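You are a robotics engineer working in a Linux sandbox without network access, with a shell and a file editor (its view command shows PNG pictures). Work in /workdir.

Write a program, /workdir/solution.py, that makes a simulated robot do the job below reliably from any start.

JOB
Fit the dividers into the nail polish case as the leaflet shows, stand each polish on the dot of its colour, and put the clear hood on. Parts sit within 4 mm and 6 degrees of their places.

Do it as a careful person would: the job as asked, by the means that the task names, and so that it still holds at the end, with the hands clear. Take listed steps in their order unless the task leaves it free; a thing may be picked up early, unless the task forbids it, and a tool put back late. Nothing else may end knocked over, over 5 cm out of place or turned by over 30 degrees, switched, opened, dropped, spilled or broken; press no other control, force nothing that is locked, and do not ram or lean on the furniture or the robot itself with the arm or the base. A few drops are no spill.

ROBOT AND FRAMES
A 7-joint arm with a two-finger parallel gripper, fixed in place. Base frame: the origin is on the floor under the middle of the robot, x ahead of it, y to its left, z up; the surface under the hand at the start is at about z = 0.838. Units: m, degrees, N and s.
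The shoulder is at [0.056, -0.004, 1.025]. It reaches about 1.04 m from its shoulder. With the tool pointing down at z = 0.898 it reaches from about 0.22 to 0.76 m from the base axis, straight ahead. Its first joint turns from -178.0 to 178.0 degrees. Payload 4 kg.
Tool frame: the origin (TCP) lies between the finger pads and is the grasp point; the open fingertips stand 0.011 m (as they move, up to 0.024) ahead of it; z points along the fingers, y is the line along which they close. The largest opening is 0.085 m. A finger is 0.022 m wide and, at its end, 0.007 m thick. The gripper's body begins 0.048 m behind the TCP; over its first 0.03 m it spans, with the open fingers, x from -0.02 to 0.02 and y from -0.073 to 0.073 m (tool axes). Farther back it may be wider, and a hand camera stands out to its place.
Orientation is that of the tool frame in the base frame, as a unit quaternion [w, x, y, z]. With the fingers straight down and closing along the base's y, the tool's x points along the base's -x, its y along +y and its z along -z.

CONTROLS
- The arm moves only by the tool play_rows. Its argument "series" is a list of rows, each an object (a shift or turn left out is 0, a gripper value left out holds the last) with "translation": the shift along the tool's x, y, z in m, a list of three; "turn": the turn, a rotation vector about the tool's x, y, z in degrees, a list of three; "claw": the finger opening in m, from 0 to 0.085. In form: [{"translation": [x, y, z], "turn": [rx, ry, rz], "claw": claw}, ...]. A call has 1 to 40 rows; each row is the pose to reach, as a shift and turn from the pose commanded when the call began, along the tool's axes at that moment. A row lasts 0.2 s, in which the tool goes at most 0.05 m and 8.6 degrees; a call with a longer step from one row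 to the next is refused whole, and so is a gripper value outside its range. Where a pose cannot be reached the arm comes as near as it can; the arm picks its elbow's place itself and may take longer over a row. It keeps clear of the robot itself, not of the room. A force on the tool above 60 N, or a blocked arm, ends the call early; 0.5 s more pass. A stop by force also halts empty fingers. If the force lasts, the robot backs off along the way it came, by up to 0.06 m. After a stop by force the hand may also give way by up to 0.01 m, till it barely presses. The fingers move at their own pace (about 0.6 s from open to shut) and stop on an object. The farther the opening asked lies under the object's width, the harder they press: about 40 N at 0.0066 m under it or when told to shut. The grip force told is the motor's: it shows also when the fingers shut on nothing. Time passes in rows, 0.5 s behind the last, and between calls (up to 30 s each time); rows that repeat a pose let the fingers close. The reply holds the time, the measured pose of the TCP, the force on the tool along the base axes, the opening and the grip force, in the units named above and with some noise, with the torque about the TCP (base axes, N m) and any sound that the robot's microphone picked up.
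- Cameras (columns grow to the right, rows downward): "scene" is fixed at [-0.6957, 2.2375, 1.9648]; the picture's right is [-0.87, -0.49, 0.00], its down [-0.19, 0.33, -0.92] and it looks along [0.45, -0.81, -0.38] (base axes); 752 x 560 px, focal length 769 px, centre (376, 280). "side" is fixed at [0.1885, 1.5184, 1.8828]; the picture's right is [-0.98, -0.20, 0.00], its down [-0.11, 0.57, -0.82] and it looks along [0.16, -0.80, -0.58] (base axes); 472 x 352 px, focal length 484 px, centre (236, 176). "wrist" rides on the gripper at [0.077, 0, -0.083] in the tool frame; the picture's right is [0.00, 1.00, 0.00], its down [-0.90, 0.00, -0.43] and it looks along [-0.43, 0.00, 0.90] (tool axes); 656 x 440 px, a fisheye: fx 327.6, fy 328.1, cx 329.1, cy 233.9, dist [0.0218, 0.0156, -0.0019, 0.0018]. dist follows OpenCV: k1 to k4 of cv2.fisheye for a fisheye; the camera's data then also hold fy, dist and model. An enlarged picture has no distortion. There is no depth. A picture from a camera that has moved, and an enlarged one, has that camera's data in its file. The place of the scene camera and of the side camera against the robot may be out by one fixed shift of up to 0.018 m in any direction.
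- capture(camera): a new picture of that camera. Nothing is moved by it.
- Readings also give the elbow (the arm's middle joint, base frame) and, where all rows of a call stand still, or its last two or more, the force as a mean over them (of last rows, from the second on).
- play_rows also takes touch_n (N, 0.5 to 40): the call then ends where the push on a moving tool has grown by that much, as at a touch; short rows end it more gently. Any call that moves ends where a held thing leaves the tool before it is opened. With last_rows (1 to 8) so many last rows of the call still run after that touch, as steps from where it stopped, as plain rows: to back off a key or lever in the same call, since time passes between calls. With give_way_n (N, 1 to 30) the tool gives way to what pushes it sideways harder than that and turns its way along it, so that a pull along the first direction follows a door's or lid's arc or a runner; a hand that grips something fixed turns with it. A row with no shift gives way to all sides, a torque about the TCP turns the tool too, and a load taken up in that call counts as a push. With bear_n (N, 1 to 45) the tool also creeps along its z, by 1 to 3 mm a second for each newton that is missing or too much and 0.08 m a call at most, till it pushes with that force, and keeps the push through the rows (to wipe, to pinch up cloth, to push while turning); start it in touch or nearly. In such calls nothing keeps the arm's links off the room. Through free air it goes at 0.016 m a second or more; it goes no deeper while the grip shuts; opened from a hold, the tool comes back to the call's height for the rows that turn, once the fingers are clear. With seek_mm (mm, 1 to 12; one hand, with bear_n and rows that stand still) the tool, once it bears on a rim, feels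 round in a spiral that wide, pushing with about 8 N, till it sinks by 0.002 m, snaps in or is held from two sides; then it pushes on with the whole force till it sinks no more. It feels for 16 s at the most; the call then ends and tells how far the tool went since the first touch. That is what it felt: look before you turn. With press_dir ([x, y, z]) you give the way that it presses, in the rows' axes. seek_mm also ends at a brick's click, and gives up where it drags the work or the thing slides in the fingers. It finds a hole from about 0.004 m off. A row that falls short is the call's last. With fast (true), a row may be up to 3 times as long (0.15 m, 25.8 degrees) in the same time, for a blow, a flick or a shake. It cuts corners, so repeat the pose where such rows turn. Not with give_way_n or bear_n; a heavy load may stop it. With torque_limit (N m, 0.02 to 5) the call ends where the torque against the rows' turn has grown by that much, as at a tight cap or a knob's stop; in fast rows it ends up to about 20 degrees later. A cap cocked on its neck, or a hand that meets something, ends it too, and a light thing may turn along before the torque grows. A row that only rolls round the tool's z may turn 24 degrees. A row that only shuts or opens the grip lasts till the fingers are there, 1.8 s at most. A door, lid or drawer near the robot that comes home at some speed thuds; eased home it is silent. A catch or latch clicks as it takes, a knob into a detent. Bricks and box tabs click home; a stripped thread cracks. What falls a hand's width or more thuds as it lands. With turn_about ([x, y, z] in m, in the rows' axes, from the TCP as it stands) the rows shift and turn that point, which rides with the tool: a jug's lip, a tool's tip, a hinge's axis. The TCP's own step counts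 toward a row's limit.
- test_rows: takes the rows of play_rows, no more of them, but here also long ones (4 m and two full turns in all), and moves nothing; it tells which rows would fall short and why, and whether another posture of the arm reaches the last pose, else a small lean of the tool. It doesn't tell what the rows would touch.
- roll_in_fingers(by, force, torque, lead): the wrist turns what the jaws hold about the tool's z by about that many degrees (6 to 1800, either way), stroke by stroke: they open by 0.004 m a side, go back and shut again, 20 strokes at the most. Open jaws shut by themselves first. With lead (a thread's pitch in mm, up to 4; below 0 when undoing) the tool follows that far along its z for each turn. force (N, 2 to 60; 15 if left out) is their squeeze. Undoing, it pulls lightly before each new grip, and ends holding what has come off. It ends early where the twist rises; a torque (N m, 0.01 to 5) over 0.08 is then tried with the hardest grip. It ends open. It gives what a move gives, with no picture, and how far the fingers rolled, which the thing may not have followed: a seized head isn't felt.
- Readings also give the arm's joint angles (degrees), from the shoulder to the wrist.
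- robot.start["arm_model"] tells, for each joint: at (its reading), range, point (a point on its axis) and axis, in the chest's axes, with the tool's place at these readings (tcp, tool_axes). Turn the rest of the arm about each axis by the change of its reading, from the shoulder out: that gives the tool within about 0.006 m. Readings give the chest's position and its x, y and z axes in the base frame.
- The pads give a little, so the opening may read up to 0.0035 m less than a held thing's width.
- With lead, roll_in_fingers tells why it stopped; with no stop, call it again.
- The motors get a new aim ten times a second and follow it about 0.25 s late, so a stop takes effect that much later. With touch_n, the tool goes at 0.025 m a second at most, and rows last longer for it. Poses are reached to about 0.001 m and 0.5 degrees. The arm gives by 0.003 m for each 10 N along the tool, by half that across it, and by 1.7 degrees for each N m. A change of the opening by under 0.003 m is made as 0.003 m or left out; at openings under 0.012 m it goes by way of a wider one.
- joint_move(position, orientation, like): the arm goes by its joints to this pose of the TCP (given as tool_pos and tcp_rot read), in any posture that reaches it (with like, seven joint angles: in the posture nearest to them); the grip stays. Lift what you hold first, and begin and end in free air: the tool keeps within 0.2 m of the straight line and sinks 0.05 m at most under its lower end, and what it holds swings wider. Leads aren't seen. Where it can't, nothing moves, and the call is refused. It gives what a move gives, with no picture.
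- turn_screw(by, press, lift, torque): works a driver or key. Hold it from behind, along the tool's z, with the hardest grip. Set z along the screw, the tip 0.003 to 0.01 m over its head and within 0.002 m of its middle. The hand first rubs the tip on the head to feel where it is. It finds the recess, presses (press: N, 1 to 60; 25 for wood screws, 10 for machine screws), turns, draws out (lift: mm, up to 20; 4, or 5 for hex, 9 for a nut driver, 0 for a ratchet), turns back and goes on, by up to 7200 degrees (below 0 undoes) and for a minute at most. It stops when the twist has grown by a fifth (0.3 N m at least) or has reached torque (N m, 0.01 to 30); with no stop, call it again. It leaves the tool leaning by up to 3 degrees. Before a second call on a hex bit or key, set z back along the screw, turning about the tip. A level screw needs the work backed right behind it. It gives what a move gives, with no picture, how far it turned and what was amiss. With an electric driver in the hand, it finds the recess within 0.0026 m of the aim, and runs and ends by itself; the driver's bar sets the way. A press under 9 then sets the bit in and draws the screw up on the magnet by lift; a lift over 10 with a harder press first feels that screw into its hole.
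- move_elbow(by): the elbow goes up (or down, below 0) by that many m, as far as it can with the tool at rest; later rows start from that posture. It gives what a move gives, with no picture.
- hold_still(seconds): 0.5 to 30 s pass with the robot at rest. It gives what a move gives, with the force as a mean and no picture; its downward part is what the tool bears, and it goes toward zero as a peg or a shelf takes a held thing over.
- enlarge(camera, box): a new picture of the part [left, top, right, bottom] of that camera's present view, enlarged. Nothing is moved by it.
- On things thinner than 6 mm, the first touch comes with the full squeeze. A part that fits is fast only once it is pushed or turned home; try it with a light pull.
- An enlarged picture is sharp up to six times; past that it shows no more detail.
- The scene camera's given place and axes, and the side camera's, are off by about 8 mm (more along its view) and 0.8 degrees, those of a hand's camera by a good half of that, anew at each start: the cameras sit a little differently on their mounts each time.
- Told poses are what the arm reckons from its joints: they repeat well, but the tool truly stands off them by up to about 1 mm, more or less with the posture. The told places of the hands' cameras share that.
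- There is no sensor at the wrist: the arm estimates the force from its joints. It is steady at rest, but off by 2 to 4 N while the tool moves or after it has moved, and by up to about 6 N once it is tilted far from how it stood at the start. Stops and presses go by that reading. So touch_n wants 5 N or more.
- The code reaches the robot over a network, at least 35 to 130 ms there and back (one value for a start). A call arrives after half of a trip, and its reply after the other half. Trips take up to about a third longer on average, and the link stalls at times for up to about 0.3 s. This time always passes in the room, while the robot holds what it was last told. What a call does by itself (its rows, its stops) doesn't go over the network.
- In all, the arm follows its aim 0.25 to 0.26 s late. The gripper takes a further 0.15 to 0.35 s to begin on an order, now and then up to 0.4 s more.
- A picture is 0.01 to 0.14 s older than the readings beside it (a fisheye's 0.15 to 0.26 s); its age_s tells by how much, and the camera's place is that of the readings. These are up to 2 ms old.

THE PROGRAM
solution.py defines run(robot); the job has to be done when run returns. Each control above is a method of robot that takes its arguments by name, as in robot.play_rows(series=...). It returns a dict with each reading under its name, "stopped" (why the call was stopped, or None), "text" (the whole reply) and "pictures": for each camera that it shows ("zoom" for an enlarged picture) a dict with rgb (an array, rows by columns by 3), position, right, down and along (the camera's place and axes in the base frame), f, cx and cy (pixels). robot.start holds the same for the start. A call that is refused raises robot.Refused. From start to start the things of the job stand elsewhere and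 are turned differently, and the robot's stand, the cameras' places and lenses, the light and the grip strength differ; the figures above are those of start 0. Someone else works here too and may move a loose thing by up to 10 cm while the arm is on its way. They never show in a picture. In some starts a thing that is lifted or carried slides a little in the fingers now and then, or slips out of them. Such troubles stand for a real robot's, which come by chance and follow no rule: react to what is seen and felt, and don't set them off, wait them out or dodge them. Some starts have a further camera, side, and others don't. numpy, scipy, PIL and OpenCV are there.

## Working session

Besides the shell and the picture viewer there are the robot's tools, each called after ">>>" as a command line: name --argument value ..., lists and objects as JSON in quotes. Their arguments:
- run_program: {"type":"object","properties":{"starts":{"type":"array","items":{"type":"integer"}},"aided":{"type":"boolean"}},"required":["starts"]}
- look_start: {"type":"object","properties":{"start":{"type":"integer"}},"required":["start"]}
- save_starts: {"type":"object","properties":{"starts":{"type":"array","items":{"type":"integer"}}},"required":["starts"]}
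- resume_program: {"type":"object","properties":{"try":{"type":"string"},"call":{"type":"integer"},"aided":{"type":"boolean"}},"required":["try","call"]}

Start 0 reads:
t: 0.0
tool_pos: [0.2875, -0.2427, 1.1414]
tcp_rot: [0.0, 0.0, 1.0, 0.0]
contact_force: [0.0, 0.0, 0.0]
torque: [0.0, 0.0, 0.0]
grip_width: 0.0851
grip_force: 0.1
joint angles: [-45.9, 2.5, 1.3, 86.5, -0.1, 91.1, -132.8]
elbow: [0.069, -0.0169, 1.445]
chest position: [0.0001, 0.0, 1.0248]
chest axes: [[1.0, -0.0002, 0.0], [0.0002, 1.0, 0.0], [0.0, 0.0, 1.0]]
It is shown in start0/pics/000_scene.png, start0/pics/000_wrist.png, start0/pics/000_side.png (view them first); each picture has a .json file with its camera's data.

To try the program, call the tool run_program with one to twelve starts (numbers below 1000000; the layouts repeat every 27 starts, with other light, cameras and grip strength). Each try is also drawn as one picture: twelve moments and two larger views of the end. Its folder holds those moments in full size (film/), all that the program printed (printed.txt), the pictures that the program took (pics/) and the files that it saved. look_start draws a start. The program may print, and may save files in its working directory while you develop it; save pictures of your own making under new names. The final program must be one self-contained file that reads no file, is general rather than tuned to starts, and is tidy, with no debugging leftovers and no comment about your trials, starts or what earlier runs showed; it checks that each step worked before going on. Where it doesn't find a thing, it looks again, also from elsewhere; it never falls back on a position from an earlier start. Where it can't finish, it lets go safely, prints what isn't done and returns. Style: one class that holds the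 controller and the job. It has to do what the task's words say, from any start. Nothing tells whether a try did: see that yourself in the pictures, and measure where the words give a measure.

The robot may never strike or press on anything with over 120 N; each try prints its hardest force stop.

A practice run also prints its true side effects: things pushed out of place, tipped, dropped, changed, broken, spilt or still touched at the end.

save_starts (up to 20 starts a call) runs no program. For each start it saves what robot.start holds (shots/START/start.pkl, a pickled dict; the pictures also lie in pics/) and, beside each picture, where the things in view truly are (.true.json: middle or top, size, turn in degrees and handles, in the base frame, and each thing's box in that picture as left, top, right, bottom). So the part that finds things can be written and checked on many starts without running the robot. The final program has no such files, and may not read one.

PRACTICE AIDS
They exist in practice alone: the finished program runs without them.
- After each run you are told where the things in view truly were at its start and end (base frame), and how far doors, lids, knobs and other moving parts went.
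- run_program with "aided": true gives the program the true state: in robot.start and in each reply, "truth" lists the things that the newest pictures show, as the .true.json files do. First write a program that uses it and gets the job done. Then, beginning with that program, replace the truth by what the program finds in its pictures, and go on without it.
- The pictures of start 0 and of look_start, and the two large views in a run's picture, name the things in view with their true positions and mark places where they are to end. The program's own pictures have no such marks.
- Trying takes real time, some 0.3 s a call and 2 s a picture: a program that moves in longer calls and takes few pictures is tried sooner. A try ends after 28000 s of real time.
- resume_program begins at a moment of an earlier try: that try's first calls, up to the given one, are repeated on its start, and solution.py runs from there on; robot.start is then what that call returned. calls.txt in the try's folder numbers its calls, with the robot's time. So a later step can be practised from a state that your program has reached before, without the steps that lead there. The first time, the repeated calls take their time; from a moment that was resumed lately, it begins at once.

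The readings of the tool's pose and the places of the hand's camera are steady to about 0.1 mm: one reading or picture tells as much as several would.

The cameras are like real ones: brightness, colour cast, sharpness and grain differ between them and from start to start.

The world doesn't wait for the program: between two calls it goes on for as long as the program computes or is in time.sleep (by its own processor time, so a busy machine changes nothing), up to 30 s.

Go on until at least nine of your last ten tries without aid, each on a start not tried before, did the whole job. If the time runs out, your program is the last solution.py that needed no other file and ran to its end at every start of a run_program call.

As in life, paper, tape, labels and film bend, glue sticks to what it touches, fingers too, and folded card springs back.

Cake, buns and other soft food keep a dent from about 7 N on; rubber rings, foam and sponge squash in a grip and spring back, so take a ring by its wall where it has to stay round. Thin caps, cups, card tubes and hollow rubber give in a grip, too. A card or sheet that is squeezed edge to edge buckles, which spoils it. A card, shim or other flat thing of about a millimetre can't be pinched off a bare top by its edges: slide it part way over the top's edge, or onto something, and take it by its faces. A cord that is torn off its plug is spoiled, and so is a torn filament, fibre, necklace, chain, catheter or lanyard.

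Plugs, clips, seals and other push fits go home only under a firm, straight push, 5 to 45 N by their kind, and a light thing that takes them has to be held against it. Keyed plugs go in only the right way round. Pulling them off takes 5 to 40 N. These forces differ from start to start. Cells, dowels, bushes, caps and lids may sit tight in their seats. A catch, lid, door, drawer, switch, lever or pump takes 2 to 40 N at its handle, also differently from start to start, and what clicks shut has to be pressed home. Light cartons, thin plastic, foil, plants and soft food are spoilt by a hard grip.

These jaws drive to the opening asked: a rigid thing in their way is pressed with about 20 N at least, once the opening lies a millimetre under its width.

```bash
cd /workdir; ls -laR . | head -50; for f in start0/pics/*.json; do echo $f; cat $f; echo; done; nproc; free -g; python3 -c "import cv2, scipy, numpy; print(cv2.__version__, scipy.__version__, numpy.__version__)"; pip list 2>/dev/null
```

```text
.:
total 16
drwxr-xr-x  4 agent agent 4096 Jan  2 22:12 .
drwxr-xr-x 22 root  root  4096 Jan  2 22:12 ..
drwxr-xr-x  2 agent agent 4096 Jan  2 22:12 pics
drwxr-xr-x  3 agent agent 4096 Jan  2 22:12 start0

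./pics:
total 8
drwxr-xr-x 2 agent agent 4096 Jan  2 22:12 .
drwxr-xr-x 4 agent agent 4096 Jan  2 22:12 ..

./start0:
total 12
drwxr-xr-x 3 agent agent 4096 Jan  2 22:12 .
drwxr-xr-x 4 agent agent 4096 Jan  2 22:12 ..
drwxr-xr-x 2 agent agent 4096 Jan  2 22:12 pics

./start0/pics:
total 1528
drwxr-xr-x 2 agent agent   4096 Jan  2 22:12 .
drwxr-xr-x 3 agent agent   4096 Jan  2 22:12 ..
-rw-r--r-- 1 agent agent    198 Jan  1  1970 000_scene.json
-rw-r--r-- 1 agent agent 720275 Jan  1  1970 000_scene.png
-rw-r--r-- 1 agent agent    199 Jan  1  1970 000_side.json
-rw-r--r-- 1 agent agent 335614 Jan  1  1970 000_side.png
-rw-r--r-- 1 agent agent    273 Jan  1  1970 000_wrist.json
-rw-r--r-- 1 agent agent 484393 Jan  1  1970 000_wrist.png
start0/pics/000_scene.json
{"position": [-0.6957, 2.2375, 1.9648], "right": [-0.8723, -0.489, 0.0], "down": [-0.1877, 0.3348, -0.9234], "along": [0.4515, -0.8055, -0.3838], "f": 769.3, "cx": 376.0, "cy": 280.0, "age_s": 0.03}
start0/pics/000_side.json
{"position": [0.1885, 1.5184, 1.8828], "right": [-0.9806, -0.1962, 0.0], "down": [-0.1132, 0.5659, -0.8166], "along": [0.1602, -0.8008, -0.5771], "f": 483.6, "cx": 236.0, "cy": 176.0, "age_s": 0.047}
start0/pics/000_wrist.json
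{"position": [0.2099, -0.2422, 1.2246], "right": [0.0013, 1.0, 0.0001], "down": [0.9026, -0.0011, 0.4306], "along": [0.4306, -0.0004, -0.9026], "f": 327.6, "cx": 329.1, "cy": 233.9, "fy": 328.1, "dist": [0.0218, 0.0156, -0.0019, 0.0018], "model": "fisheye", "age_s": 0.206}
2
               total        used        free      shared  buff/cache   available
Mem:               3           0           3           0           0           3
Swap:              0           0           0
4.12.0 1.16.1 2.3.5
```

View /workdir/start0/pics/000_scene.png

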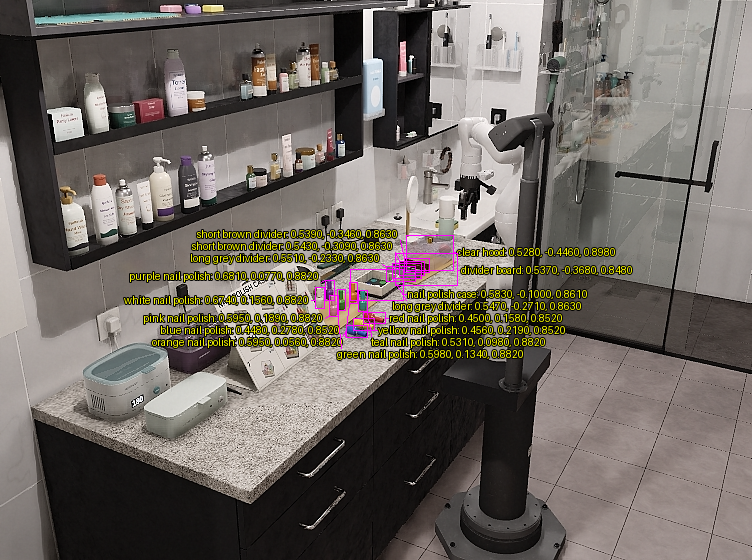

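View /workdir/start0/pics/000_wrist.png

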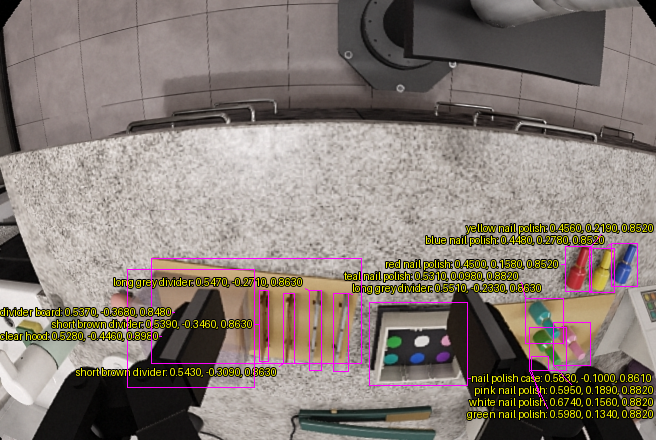

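View /workdir/start0/pics/000_side.png

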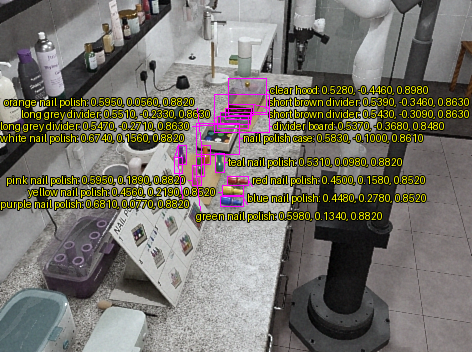

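>>> save_starts --starts '[0,1,2,3,4,5,6,7,8,9,10,11,12,13,14,15,16,17,18,19]'

```text
shots/0: start.pkl, pics/000_scene.true.json, pics/000_wrist.true.json, pics/000_side.true.json
shots/1: start.pkl, pics/000_scene.true.json, pics/000_wrist.true.json, pics/000_side.true.json
shots/2: start.pkl, pics/000_scene.true.json, pics/000_wrist.true.json, pics/000_side.true.json
shots/3: start.pkl, pics/000_scene.true.json, pics/000_wrist.true.json, pics/000_side.true.json
shots/4: start.pkl, pics/000_scene.true.json, pics/000_wrist.true.json, pics/000_side.true.json
shots/5: start.pkl, pics/000_scene.true.json, pics/000_wrist.true.json, pics/000_side.true.json
shots/6: start.pkl, pics/000_scene.true.json, pics/000_wrist.true.json
shots/7: start.pkl, pics/000_scene.true.json, pics/000_wrist.true.json, pics/000_side.true.json
shots/8: start.pkl, pics/000_scene.true.json, pics/000_wrist.true.json, pics/000_side.true.json
shots/9: start.pkl, pics/000_scene.true.json, pics/000_wrist.true.json, pics/000_side.true.json
shots/10: start.pkl, pics/000_scene.true.json, pics/000_wrist.true.json
shots/11: start.pkl, pics/000_scene.true.json, pics/000_wrist.true.json
shots/12: start.pkl, pics/000_scene.true.json, pics/000_wrist.true.json, pics/000_side.true.json
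shots/13: start.pkl, pics/000_scene.true.json, pics/000_wrist.true.json, pics/000_side.true.json
shots/14: start.pkl, pics/000_scene.true.json, pics/000_wrist.true.json, pics/000_side.true.json
shots/15: start.pkl, pics/000_scene.true.json, pics/000_wrist.true.json
shots/16: start.pkl, pics/000_scene.true.json, pics/000_wrist.true.json, pics/000_side.true.json
shots/17: start.pkl, pics/000_scene.true.json, pics/000_wrist.true.json, pics/000_side.true.json
shots/18: start.pkl, pics/000_scene.true.json, pics/000_wrist.true.json, pics/000_side.true.json
shots/19: start.pkl, pics/000_scene.true.json, pics/000_wrist.true.json, pics/000_side.true.json
```

>>> save_starts --starts '[20,21,22,23,24,25,26]'

```text
shots/20: start.pkl, pics/000_scene.true.json, pics/000_wrist.true.json, pics/000_side.true.json
shots/21: start.pkl, pics/000_scene.true.json, pics/000_wrist.true.json, pics/000_side.true.json
shots/22: start.pkl, pics/000_scene.true.json, pics/000_wrist.true.json, pics/000_side.true.json
shots/23: start.pkl, pics/000_scene.true.json, pics/000_wrist.true.json, pics/000_side.true.json
shots/24: start.pkl, pics/000_scene.true.json, pics/000_wrist.true.json, pics/000_side.true.json
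shots/25: start.pkl, pics/000_scene.true.json, pics/000_wrist.true.json, pics/000_side.true.json
shots/26: start.pkl, pics/000_scene.true.json, pics/000_wrist.true.json
```

```bash
cd /workdir; ls shots/0 shots/0/pics; cat shots/0/pics/000_scene.true.json; echo; python3 -c "
import pickle
s=pickle.load(open('shots/0/start.pkl','rb'))
for k,v in s.items():
    if k=='pictures':
        for c,p in v.items(): print(c,{a:(b if a!='rgb' else b.shape) for a,b in p.items()})
    else: print(k,':',v)
"
```

```text
shots/0:
pics
start.pkl

shots/0/pics:
000_scene.json
000_scene.png
000_scene.true.json
000_side.json
000_side.png
000_side.true.json
000_wrist.json
000_wrist.png
000_wrist.true.json
{"time_s": 0.0, "things": [{"name": "nail polish case", "centre": [0.583, -0.1, 0.861], "size": [0.156, 0.138, 0.046], "yaw": -91.0, "tilt": 0, "foot_top_z": [0.838, 0.884], "box": [350, 269, 403, 300]}, {"name": "long grey divider", "centre": [0.551, -0.233, 0.863], "size": [0.133, 0.004, 0.034], "yaw": -6.0, "tilt": 0, "foot_top_z": [0.846, 0.88], "box": [386, 266, 415, 281]}, {"name": "short brown divider", "centre": [0.543, -0.309, 0.863], "size": [0.115, 0.004, 0.034], "yaw": -6.0, "tilt": 0, "foot_top_z": [0.846, 0.88], "box": [399, 261, 424, 275]}, {"name": "long grey divider", "centre": [0.547, -0.271, 0.863], "size": [0.133, 0.004, 0.034], "yaw": -6.0, "tilt": 0, "foot_top_z": [0.846, 0.88], "box": [392, 263, 421, 278]}, {"name": "short brown divider", "centre": [0.539, -0.346, 0.863], "size": [0.115, 0.004, 0.034], "yaw": -6.0, "tilt": 0, "foot_top_z": [0.846, 0.88], "box": [404, 258, 429, 272]}, {"name": "blue nail polish", "centre": [0.448, 0.278, 0.852], "size": [0.03, 0.03, 0.072], "yaw": 87.0, "tilt": 91, "foot_top_z": [0.831, 0.874], "box": [346, 325, 367, 337]}, {"name":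 "yellow nail polish", "centre": [0.456, 0.219, 0.852], "size": [0.03, 0.03, 0.072], "yaw": 90.0, "tilt": 91, "foot_top_z": [0.831, 0.874], "box": [353, 318, 374, 330]}, {"name": "pink nail polish", "centre": [0.595, 0.189, 0.882], "size": [0.03, 0.03, 0.072], "yaw": 45.0, "tilt": 0, "foot_top_z": [0.846, 0.918], "box": [329, 295, 338, 316]}, {"name": "teal nail polish", "centre": [0.531, 0.098, 0.882], "size": [0.03, 0.03, 0.072], "yaw": -63.0, "tilt": 0, "foot_top_z": [0.846, 0.918], "box": [358, 290, 367, 311]}, {"name": "red nail polish", "centre": [0.45, 0.158, 0.852], "size": [0.03, 0.03, 0.072], "yaw": -86.0, "tilt": 91, "foot_top_z": [0.835, 0.87], "box": [363, 312, 385, 323]}, {"name": "white nail polish", "centre": [0.674, 0.156, 0.882], "size": [0.03, 0.03, 0.072], "yaw": 102.0, "tilt": 0, "foot_top_z": [0.846, 0.918], "box": [315, 287, 324, 308]}, {"name": "purple nail polish", "centre": [0.681, 0.077, 0.882], "size": [0.03, 0.03, 0.072], "yaw": 11.0, "tilt": 0, "foot_top_z": [0.846, 0.918], "box": [325, 280, 334, 300]}, {"name": "orange nail polish", "centre": [0.595, 0.056, 0.882], "size": [0.03, 0.03, 0.072], "yaw": 26.0, "tilt": 0, "foot_top_z": [0.846, 0.918], "box": [349, 282, 357, 303]}, {"name": "green nail polish", "centre": [0.598, 0.134, 0.882], "size": [0.03, 0.03, 0.072], "yaw": 121.0, "tilt": 0, "foot_top_z": [0.846, 0.918], "box": [337, 289, 345, 310]}, {"name": "clear hood", "centre": [0.528, -0.446, 0.898], "size": [0.151, 0.133, 0.104], "yaw": -96.0, "tilt": 0, "foot_top_z": [0.846, 0.95], "box": [406, 235, 453, 270]}, {"name": "divider board", "centre": [0.537, -0.368, 0.848], "size": [0.31, 0.17, 0.02], "yaw": -96.0, "tilt": 0, "foot_top_z": [0.838, 0.858], "box": [395, 253, 457, 285]}]}
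stopped : None
text : t: 0.0
tool_pos: [0.2875, -0.2427, 1.1414]
tcp_rot: [0.0, 0.0, 1.0, 0.0]
contact_force: [0.0, 0.0, 0.0]
torque: [0.0, 0.0, 0.0]
grip_width: 0.0851
grip_force: 0.1
joint angles: [-45.9, 2.5, 1.3, 86.5, -0.1, 91.1, -132.8]
elbow: [0.069, -0.0169, 1.445]
chest position: [0.0001, 0.0, 1.0248]
chest axes: [[1.0, -0.0002, 0.0], [0.0002, 1.0, 0.0], [0.0, 0.0, 1.0]]
t : 0.0
tool_pos : [0.2875, -0.2427, 1.1414]
tcp_rot : [0.0, 0.0, 1.0, 0.0]
contact_force : [0.0, 0.0, 0.0]
torque : [0.0, 0.0, 0.0]
grip_width : 0.0851
grip_force : 0.1
joint angles : [-45.9, 2.5, 1.3, 86.5, -0.1, 91.1, -132.8]
elbow : [0.069, -0.0169, 1.445]
chest position : [0.0001, 0.0, 1.0248]
chest axes : [[1.0, -0.0002, 0.0], [0.0002, 1.0, 0.0], [0.0, 0.0, 1.0]]
scene {'position': array([-0.6957,  2.2375,  1.9648]), 'right': array([-0.8723, -0.489 ,  0.    ]), 'down': array([-0.1877,  0.3348, -0.9234]), 'along': array([ 0.4515, -0.8055, -0.3838]), 'f': 769.3, 'cx': 376.0, 'cy': 280.0, 'age_s': 0.03, 'rgb': (560, 752, 3)}
wrist {'position': array([ 0.2099, -0.2422,  1.2246]), 'right': array([1.3e-03, 1.0e+00, 1.0e-04]), 'down': array([ 0.9026, -0.0011,  0.4306]), 'along': array([ 4.306e-01, -4.000e-04, -9.026e-01]), 'f': 327.6, 'cx': 329.1, 'cy': 233.9, 'fy': 328.1, 'dist': array([ 0.0218,  0.0156, -0.0019,  0.0018]), 'model': 'fisheye', 'age_s': 0.206, 'rgb': (440, 656, 3)}
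side {'position': array([0.1885, 1.5184, 1.8828]), 'right': array([-0.9806, -0.1962,  0.    ]), 'down': array([-0.1132,  0.5659, -0.8166]), 'along': array([ 0.1602, -0.8008, -0.5771]), 'f': 483.6, 'cx': 236.0, 'cy': 176.0, 'age_s': 0.047, 'rgb': (352, 472, 3)}
arm_model : {'at': [-45.91, 2.46, 1.26, 86.48, -0.06, 91.1, -132.84], 'range': [[-175.0, 175.0], [-126.0, 126.0], [-175.0, 175.0], [2.0, 145.0], [-175.0, 175.0], [-117.0, 117.0], [-175.0, 175.0]], 'point': [[0.06, 0.0, -0.1284], [0.0561, -0.0037, 0.0], [0.0578, -0.0147, 0.2102], [0.0688, -0.0168, 0.4204], [0.2151, -0.1653, 0.4242], [0.2873, -0.2428, 0.4262], [0.2874, -0.2426, 0.2588]], 'axis': [[0.0, 0.0, 1.0], [0.7183, 0.6958, 0.0], [-0.0298, 0.0308, -0.9991], [0.7333, 0.6799, -0.0009], [-0.6798, 0.7332, -0.0186], [0.7333, 0.6799, 0.0002], [0.0002, -0.0005, 1.0]], 'slides': [False, False, False, False, False, False, False], 'tcp': [0.2873, -0.2426, 0.1167], 'tool_axes': [[-1.0, 0.0002, 0.0002], [0.0002, 1.0, 0.0005], [-0.0002, 0.0005, -1.0]]}
```

```bash
cd /workdir; python3 -c "
import pickle,json
for i in range(27):
    s=pickle.load(open(f'shots/{i}/start.pkl','rb'))
    th={}
    L=[]
    import glob
    best=max((json.load(open(f))['things'] for f in glob.glob(f'shots/{i}/pics/*.true.json')),key=len)
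    print('==',i,s['tool_pos'],s['tcp_rot'],s['joint angles'],s['chest position'], s['arm_model']['point'][1], len(best))
    for t in best:
        print('   ',t['name'],t['centre'],t['size'],t['yaw'],t['tilt'],t['foot_top_z'], {k:v for k,v in t.items() if k not in ('name','centre','size','yaw','tilt','foot_top_z','box')} or '')
" > all.txt; head -120 all.txt; grep == all.txt
```

```text
== 0 [0.2875, -0.2427, 1.1414] [0.0, 0.0, 1.0, 0.0] [-45.9, 2.5, 1.3, 86.5, -0.1, 91.1, -132.8] [0.0001, 0.0, 1.0248] [0.0561, -0.0037, 0.0] 16
    nail polish case [0.583, -0.1, 0.861] [0.156, 0.138, 0.046] -91.0 0 [0.838, 0.884] 
    long grey divider [0.551, -0.233, 0.863] [0.133, 0.004, 0.034] -6.0 0 [0.846, 0.88] 
    short brown divider [0.543, -0.309, 0.863] [0.115, 0.004, 0.034] -6.0 0 [0.846, 0.88] 
    long grey divider [0.547, -0.271, 0.863] [0.133, 0.004, 0.034] -6.0 0 [0.846, 0.88] 
    short brown divider [0.539, -0.346, 0.863] [0.115, 0.004, 0.034] -6.0 0 [0.846, 0.88] 
    blue nail polish [0.448, 0.278, 0.852] [0.03, 0.03, 0.072] 87.0 91 [0.831, 0.874] 
    yellow nail polish [0.456, 0.219, 0.852] [0.03, 0.03, 0.072] 90.0 91 [0.831, 0.874] 
    pink nail polish [0.595, 0.189, 0.882] [0.03, 0.03, 0.072] 45.0 0 [0.846, 0.918] 
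    teal nail polish [0.531, 0.098, 0.882] [0.03, 0.03, 0.072] -63.0 0 [0.846, 0.918] 
    red nail polish [0.45, 0.158, 0.852] [0.03, 0.03, 0.072] -86.0 91 [0.835, 0.87] 
    white nail polish [0.674, 0.156, 0.882] [0.03, 0.03, 0.072] 102.0 0 [0.846, 0.918] 
    purple nail polish [0.681, 0.077, 0.882] [0.03, 0.03, 0.072] 11.0 0 [0.846, 0.918] 
    orange nail polish [0.595, 0.056, 0.882] [0.03, 0.03, 0.072] 26.0 0 [0.846, 0.918] 
    green nail polish [0.598, 0.134, 0.882] [0.03, 0.03, 0.072] 121.0 0 [0.846, 0.918] 
    clear hood [0.528, -0.446, 0.898] [0.151, 0.133, 0.104] -96.0 0 [0.846, 0.95] 
    divider board [0.537, -0.368, 0.848] [0.31, 0.17, 0.02] -96.0 0 [0.838, 0.858] 
== 1 [0.0645, 0.3703, 1.1804] [0.0, 0.0, 1.0, 0.001] [95.8, 7.9, 8.3, 73.2, -1.2, 98.9, 92.2] [0.0001, 0.0001, 1.0247] [0.0653, 0.0005, 0.0] 15
    nail polish case [0.402, 0.385, 0.861] [0.156, 0.138, 0.046] -36.0 0 [0.838, 0.884] 
    long grey divider [0.518, 0.3, 0.863] [0.133, 0.004, 0.034] 45.0 0 [0.846, 0.88] 
    short brown divider [0.571, 0.246, 0.863] [0.115, 0.004, 0.034] 45.0 0 [0.846, 0.88] 
    long grey divider [0.545, 0.273, 0.863] [0.133, 0.004, 0.034] 45.0 0 [0.846, 0.88] 
    short brown divider [0.598, 0.219, 0.863] [0.115, 0.004, 0.034] 45.0 0 [0.846, 0.88] 
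    blue nail polish [0.237, 0.625, 0.882] [0.03, 0.03, 0.072] -142.0 0 [0.846, 0.918] 
    yellow nail polish [0.191, 0.457, 0.852] [0.03, 0.03, 0.072] 133.0 91 [0.835, 0.87] 
    pink nail polish [0.155, 0.486, 0.852] [0.03, 0.03, 0.072] 134.0 91 [0.835, 0.87] 
    teal nail polish [0.389, 0.557, 0.882] [0.03, 0.03, 0.072] -97.0 0 [0.846, 0.918] 
    red nail polish [0.291, 0.45, 0.882] [0.03, 0.03, 0.072] -134.0 0 [0.846, 0.918] 
    white nail polish [0.166, 0.697, 0.882] [0.03, 0.03, 0.072] -45.0 0 [0.846, 0.918] 
    purple nail polish [0.305, 0.617, 0.882] [0.03, 0.03, 0.072] -120.0 0 [0.846, 0.918] 
    orange nail polish [0.26, 0.574, 0.882] [0.03, 0.03, 0.072] 138.0 0 [0.846, 0.918] 
    green nail polish [0.251, 0.686, 0.882] [0.03, 0.03, 0.072] 67.0 0 [0.846, 0.918] 
    clear hood [0.669, 0.148, 0.898] [0.151, 0.133, 0.104] -45.0 0 [0.846, 0.95] 
== 2 [0.3346, 0.3153, 1.1003] [0.0, 0.0, 1.0, 0.0] [50.6, 14.3, 2.5, 79.7, -0.6, 85.9, 131.9] [0.0001, -0.0002, 1.0246] [0.0641, -0.0034, 0.0] 16
    nail polish case [0.477, 0.418, 0.861] [0.156, 0.138, 0.046] -45.0 0 [0.838, 0.884] 
    long grey divider [0.594, 0.332, 0.863] [0.133, 0.004, 0.034] 40.0 0 [0.846, 0.88] 
    short brown divider [0.643, 0.274, 0.863] [0.115, 0.004, 0.034] 40.0 0 [0.846, 0.88] 
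    long grey divider [0.618, 0.303, 0.863] [0.133, 0.004, 0.034] 40.0 0 [0.846, 0.88] 
    short brown divider [0.668, 0.245, 0.863] [0.115, 0.004, 0.034] 40.0 0 [0.846, 0.88] 
    blue nail polish [0.194, 0.669, 0.882] [0.03, 0.03, 0.072] -81.0 0 [0.846, 0.918] 
    yellow nail polish [0.257, 0.64, 0.882] [0.03, 0.03, 0.072] 117.0 0 [0.846, 0.918] 
    pink nail polish [0.356, 0.687, 0.882] [0.03, 0.03, 0.072] -10.0 0 [0.846, 0.918] 
    teal nail polish [0.429, 0.576, 0.882] [0.03, 0.03, 0.072] -133.0 0 [0.846, 0.918] 
    red nail polish [0.362, 0.482, 0.882] [0.03, 0.03, 0.072] -45.0 0 [0.846, 0.918] 
    white nail polish [0.288, 0.546, 0.882] [0.03, 0.03, 0.072] 95.0 0 [0.846, 0.918] 
    purple nail polish [0.387, 0.622, 0.882] [0.03, 0.03, 0.072] 116.0 0 [0.846, 0.918] 
    orange nail polish [0.377, 0.555, 0.882] [0.03, 0.03, 0.072] -32.0 0 [0.846, 0.918] 
    green nail polish [0.236, 0.728, 0.882] [0.03, 0.03, 0.072] 61.0 0 [0.846, 0.918] 
    clear hood [0.732, 0.168, 0.898] [0.151, 0.133, 0.104] -50.0 0 [0.846, 0.95] 
    polish board [0.318, 0.608, 0.842] [0.29, 0.17, 0.008] -45.0 0 [0.838, 0.846] 
== 3 [0.1633, 0.339, 1.1583] [0.0, 0.0, 1.0, 0.0] [75.1, 5.5, 2.6, 80.1, -0.2, 94.4, 107.5] [-0.0001, -0.0, 1.0249] [0.0652, -0.0014, 0.0] 16
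    nail polish case [0.367, 0.434, 0.861] [0.156, 0.138, 0.046] -43.0 0 [0.838, 0.884] 
    long grey divider [0.437, 0.309, 0.863] [0.133, 0.004, 0.034] 50.0 0 [0.846, 0.88] 
    short brown divider [0.496, 0.261, 0.863] [0.115, 0.004, 0.034] 50.0 0 [0.846, 0.88] 
    long grey divider [0.466, 0.285, 0.863] [0.133, 0.004, 0.034] 50.0 0 [0.846, 0.88] 
    short brown divider [0.525, 0.237, 0.863] [0.115, 0.004, 0.034] 50.0 0 [0.846, 0.88] 
    blue nail polish [0.068, 0.683, 0.882] [0.03, 0.03, 0.072] 59.0 0 [0.846, 0.918] 
    yellow nail polish [0.153, 0.494, 0.852] [0.03, 0.03, 0.072] 137.0 91 [0.835, 0.87] 
    pink nail polish [0.129, 0.76, 0.882] [0.03, 0.03, 0.072] 47.0 0 [0.846, 0.918] 
    teal nail polish [0.355, 0.598, 0.882] [0.03, 0.03, 0.072] 67.0 0 [0.846, 0.918] 
    red nail polish [0.26, 0.496, 0.882] [0.03, 0.03, 0.072] 137.0 0 [0.846, 0.918] 
    white nail polish [0.202, 0.641, 0.882] [0.03, 0.03, 0.072] 35.0 0 [0.846, 0.918] 
    purple nail polish [0.151, 0.703, 0.882] [0.03, 0.03, 0.072] 165.0 0 [0.846, 0.918] 
    orange nail polish [0.235, 0.688, 0.882] [0.03, 0.03, 0.072] 56.0 0 [0.846, 0.918] 
    green nail polish [0.312, 0.637, 0.882] [0.03, 0.03, 0.072] 6.0 0 [0.846, 0.918] 
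    clear hood [0.602, 0.173, 0.898] [0.151, 0.133, 0.104] -40.0 0 [0.846, 0.95] 
    polish board [0.212, 0.644, 0.842] [0.29, 0.17, 0.008] -45.0 0 [0.838, 0.846] 
== 4 [0.2114, 0.3112, 1.186] [0.0, 0.0, 1.0, 0.0] [65.9, 4.8, 2.3, 75.7, -0.2, 99.4, 116.4] [0.0001, -0.0, 1.0249] [0.0649, -0.0022, 0.0] 16
    nail polish case [0.453, 0.339, 0.861] [0.156, 0.138, 0.046] -51.0 0 [0.838, 0.884] 
    long grey divider [0.607, 0.291, 0.863] [0.133, 0.004, 0.034] 46.0 0 [0.846, 0.88] 
    short brown divider [0.662, 0.238, 0.863] [0.115, 0.004, 0.034] 46.0 0 [0.846, 0.88] 
    long grey divider [0.635, 0.265, 0.863] [0.133, 0.004, 0.034] 46.0 0 [0.846, 0.88] 
    short brown divider [0.689, 0.212, 0.863] [0.115, 0.004, 0.034] 46.0 0 [0.846, 0.88] 
    blue nail polish [0.215, 0.564, 0.882] [0.03, 0.03, 0.072] -151.0 0 [0.846, 0.918] 
    yellow nail polish [0.313, 0.602, 0.882] [0.03, 0.03, 0.072] 39.0 0 [0.846, 0.918] 
    pink nail polish [0.429, 0.542, 0.882] [0.03, 0.03, 0.072] -154.0 0 [0.846, 0.918] 
    teal nail polish [0.371, 0.58, 0.882] [0.03, 0.03, 0.072] 106.0 0 [0.846, 0.918] 
    red nail polish [0.303, 0.527, 0.882] [0.03, 0.03, 0.072] 120.0 0 [0.846, 0.918] 
    white nail polish [0.211, 0.7, 0.882] [0.03, 0.03, 0.072] 66.0 0 [0.846, 0.918] 
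    purple nail polish [0.274, 0.479, 0.882] [0.03, 0.03, 0.072] -94.0 0 [0.846, 0.918] 
    orange nail polish [0.402, 0.491, 0.882] [0.03, 0.03, 0.072] -11.0 0 [0.846, 0.918] 
    green nail polish [0.324, 0.749, 0.852] [0.03, 0.03, 0.072] 139.0 91 [0.835, 0.87] 
    clear hood [0.761, 0.142, 0.898] [0.151, 0.133, 0.104] -44.0 0 [0.846, 0.95] 
    polish board [0.283, 0.573, 0.842] [0.29, 0.17, 0.008] -45.0 0 [0.838, 0.846] 
== 5 [0.3949, -0.2369, 1.1589] [0.001, 0.0, 1.0, -0.001] [-23.0, 13.2, 17.1, 70.9, -3.9, 96.2, -140.7] [0.0002, 0.0001, 1.0248] [0.0579, -0.0049, 0.0] 16
    nail polish case [0.55, 0.05, 0.861] [0.156, 0.138, 0.046] -90.0 0 [0.838, 0.884] 
    long grey divider [0.505, -0.096, 0.863] [0.133, 0.004, 0.034] 11.0 0 [0.846, 0.88] 
    short brown divider [0.519, -0.17, 0.863] [0.115, 0.004, 0.034] 11.0 0 [0.846, 0.88] 
    long grey divider [0.512, -0.133, 0.863] [0.133, 0.004, 0.034] 11.0 0 [0.846, 0.88] 
    short brown divider [0.526, -0.208, 0.863] [0.115, 0.004, 0.034] 11.0 0 [0.846, 0.88] 
    blue nail polish [0.422, 0.44, 0.852] [0.03, 0.03, 0.072] 90.0 91 [0.831, 0.874] 
    yellow nail polish [0.405, 0.374, 0.852] [0.03, 0.03, 0.072] -89.0 91 [0.835, 0.87] 
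    pink nail polish [0.628, 0.448, 0.882] [0.03, 0.03, 0.072] -125.0 0 [0.846, 0.918] 
    teal nail polish [0.628, 0.38, 0.882] [0.03, 0.03, 0.072] -166.0 0 [0.846, 0.918] 
    red nail polish [0.507, 0.229, 0.882] [0.03, 0.03, 0.072] -19.0 0 [0.846, 0.918] 
    white nail polish [0.591, 0.165, 0.882] [0.03, 0.03, 0.072] 119.0 0 [0.846, 0.918] 
    purple nail polish [0.515, 0.315, 0.882] [0.03, 0.03, 0.072] 55.0 0 [0.846, 0.918] 
    orange nail polish [0.629, 0.232, 0.882] [0.03, 0.03, 0.072] 126.0 0 [0.846, 0.918] 
    green nail polish [0.612, 0.321, 0.882] [0.03, 0.03, 0.072] -18.0 0 [0.846, 0.918] 
    clear hood [0.544, -0.306, 0.898] [0.151, 0.133, 0.104] -79.0 0 [0.846, 0.95] 
    divider board [0.53, -0.229, 0.848] [0.31, 0.17, 0.02] -79.0 0 [0.838, 0.858] 
== 6 [0.0181, 0.3762, 1.103] [0.0, 0.0, 1.0, 0.0] [94.9, 9.0, -1.5, 86.2, 0.2, 84.9, 83.6] [-0.0, -0.0, 1.0247] [0.0654, 0.0005, 0.0] 15
    nail polish case [0.467, 0.401, 0.861] [0.156, 0.138, 0.046] -45.0 0 [0.838, 0.884] 
    long grey divider [0.548, 0.279, 0.863] [0.133, 0.004, 0.034] 48.0 0 [0.846, 0.88] 
    short brown divider [0.604, 0.228, 0.863] [0.115, 0.004, 0.034] 48.0 0 [0.846, 0.88] 
    long grey divider [0.576, 0.254, 0.863] [0.133, 0.004, 0.034] 48.0 0 [0.846, 0.88] 
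    short brown divider [0.632, 0.202, 0.863] [0.115, 0.004, 0.034] 48.0 0 [0.846, 0.88] 
    blue nail polish [0.338, 0.676, 0.882] [0.03, 0.03, 0.072] 118.0 0 [0.846, 0.918] 
    yellow nail polish [0.372, 0.478, 0.882] [0.03, 0.03, 0.072] 109.0 0 [0.846, 0.918] 
    pink nail polish [0.253, 0.744, 0.882] [0.03, 0.03, 0.072] 112.0 0 [0.846, 0.918] 
    teal nail polish [0.199, 0.633, 0.882] [0.03, 0.03, 0.072] 107.0 0 [0.846, 0.918] 
    red nail polish [0.346, 0.551, 0.882] [0.03, 0.03, 0.072] -138.0 0 [0.846, 0.918] 
    white nail polish [0.228, 0.583, 0.882] [0.03, 0.03, 0.072] -146.0 0 [0.846, 0.918] 
    purple nail polish [0.293, 0.635, 0.882] [0.03, 0.03, 0.072] -94.0 0 [0.846, 0.918] 
    orange nail polish [0.432, 0.562, 0.882] [0.03, 0.03, 0.072] -111.0 0 [0.846, 0.918] 
    green nail polish [0.378, 0.641, 0.882] [0.03, 0.03, 0.072] 41.0 0 [0.846, 0.918] 
    clear hood [0.706, 0.135, 0.898] [0.151, 0.133, 0.104] -42.0 0 [0.846, 0.95] 
== 7 [0.3974, -0.2311, 1.1405] [0.0, 0.0, 1.0, 0.0] [-17.8, 13.2, 22.7, 74.8, -5.1, 93.0, -140.3] [-0.0001, 0.0001, 1.0248] [0.0584, -0.0051, 0.0] 16
    nail polish case [0.541, 0.05, 0.861] [0.156, 0.138, 0.046] -92.0 0 [0.838, 0.884] 
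    long grey divider [0.604, -0.132, 0.863] [0.133, 0.004, 0.034] 3.0 0 [0.846, 0.88] 
== 0 [0.2875, -0.2427, 1.1414] [0.0, 0.0, 1.0, 0.0] [-45.9, 2.5, 1.3, 86.5, -0.1, 91.1, -132.8] [0.0001, 0.0, 1.0248] [0.0561, -0.0037, 0.0] 16
== 1 [0.0645, 0.3703, 1.1804] [0.0, 0.0, 1.0, 0.001] [95.8, 7.9, 8.3, 73.2, -1.2, 98.9, 92.2] [0.0001, 0.0001, 1.0247] [0.0653, 0.0005, 0.0] 15
== 2 [0.3346, 0.3153, 1.1003] [0.0, 0.0, 1.0, 0.0] [50.6, 14.3, 2.5, 79.7, -0.6, 85.9, 131.9] [0.0001, -0.0002, 1.0246] [0.0641, -0.0034, 0.0] 16
== 3 [0.1633, 0.339, 1.1583] [0.0, 0.0, 1.0, 0.0] [75.1, 5.5, 2.6, 80.1, -0.2, 94.4, 107.5] [-0.0001, -0.0, 1.0249] [0.0652, -0.0014, 0.0] 16
== 4 [0.2114, 0.3112, 1.186] [0.0, 0.0, 1.0, 0.0] [65.9, 4.8, 2.3, 75.7, -0.2, 99.4, 116.4] [0.0001, -0.0, 1.0249] [0.0649, -0.0022, 0.0] 16
== 5 [0.3949, -0.2369, 1.1589] [0.001, 0.0, 1.0, -0.001] [-23.0, 13.2, 17.1, 70.9, -3.9, 96.2, -140.7] [0.0002, 0.0001, 1.0248] [0.0579, -0.0049, 0.0] 16
== 6 [0.0181, 0.3762, 1.103] [0.0, 0.0, 1.0, 0.0] [94.9, 9.0, -1.5, 86.2, 0.2, 84.9, 83.6] [-0.0, -0.0, 1.0247] [0.0654, 0.0005, 0.0] 15
== 7 [0.3974, -0.2311, 1.1405] [0.0, 0.0, 1.0, 0.0] [-17.8, 13.2, 22.7, 74.8, -5.1, 93.0, -140.3] [-0.0001, 0.0001, 1.0248] [0.0584, -0.0051, 0.0] 16Traceback (most recent call last):
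  File "<string>", line 11, in <module>
    print('   ',t['name'],t['centre'],t['size'],t['yaw'],t['tilt'],t['foot_top_z'], {k:v for k,v in t.items() if k not in ('name','centre','size','yaw','tilt','foot_top_z','box')} or '')
                                      ~^^^^^^^^
KeyError: 'size'
```

```bash
cd /workdir; mkdir -p v; python3 -c "
import cv2,numpy as np
ims=[cv2.imread(f'shots/{i}/pics/000_wrist.png') for i in range(27)]
for k in range(3):
    g=np.vstack([np.hstack([cv2.resize(ims[k*9+r*3+c],(656,440)) for c in range(3)]) for r in range(3)])
    cv2.imwrite(f'v/w{k}.png',g)
ims=[cv2.imread(f'shots/{i}/pics/000_scene.png') for i in range(27)]
for k in range(3):
    g=np.vstack([np.hstack([cv2.resize(ims[k*9+r*3+c],(656,488)) for c in range(3)]) for r in range(3)])
    cv2.imwrite(f'v/s{k}.png',g)
"
```

```text
(no output)
```

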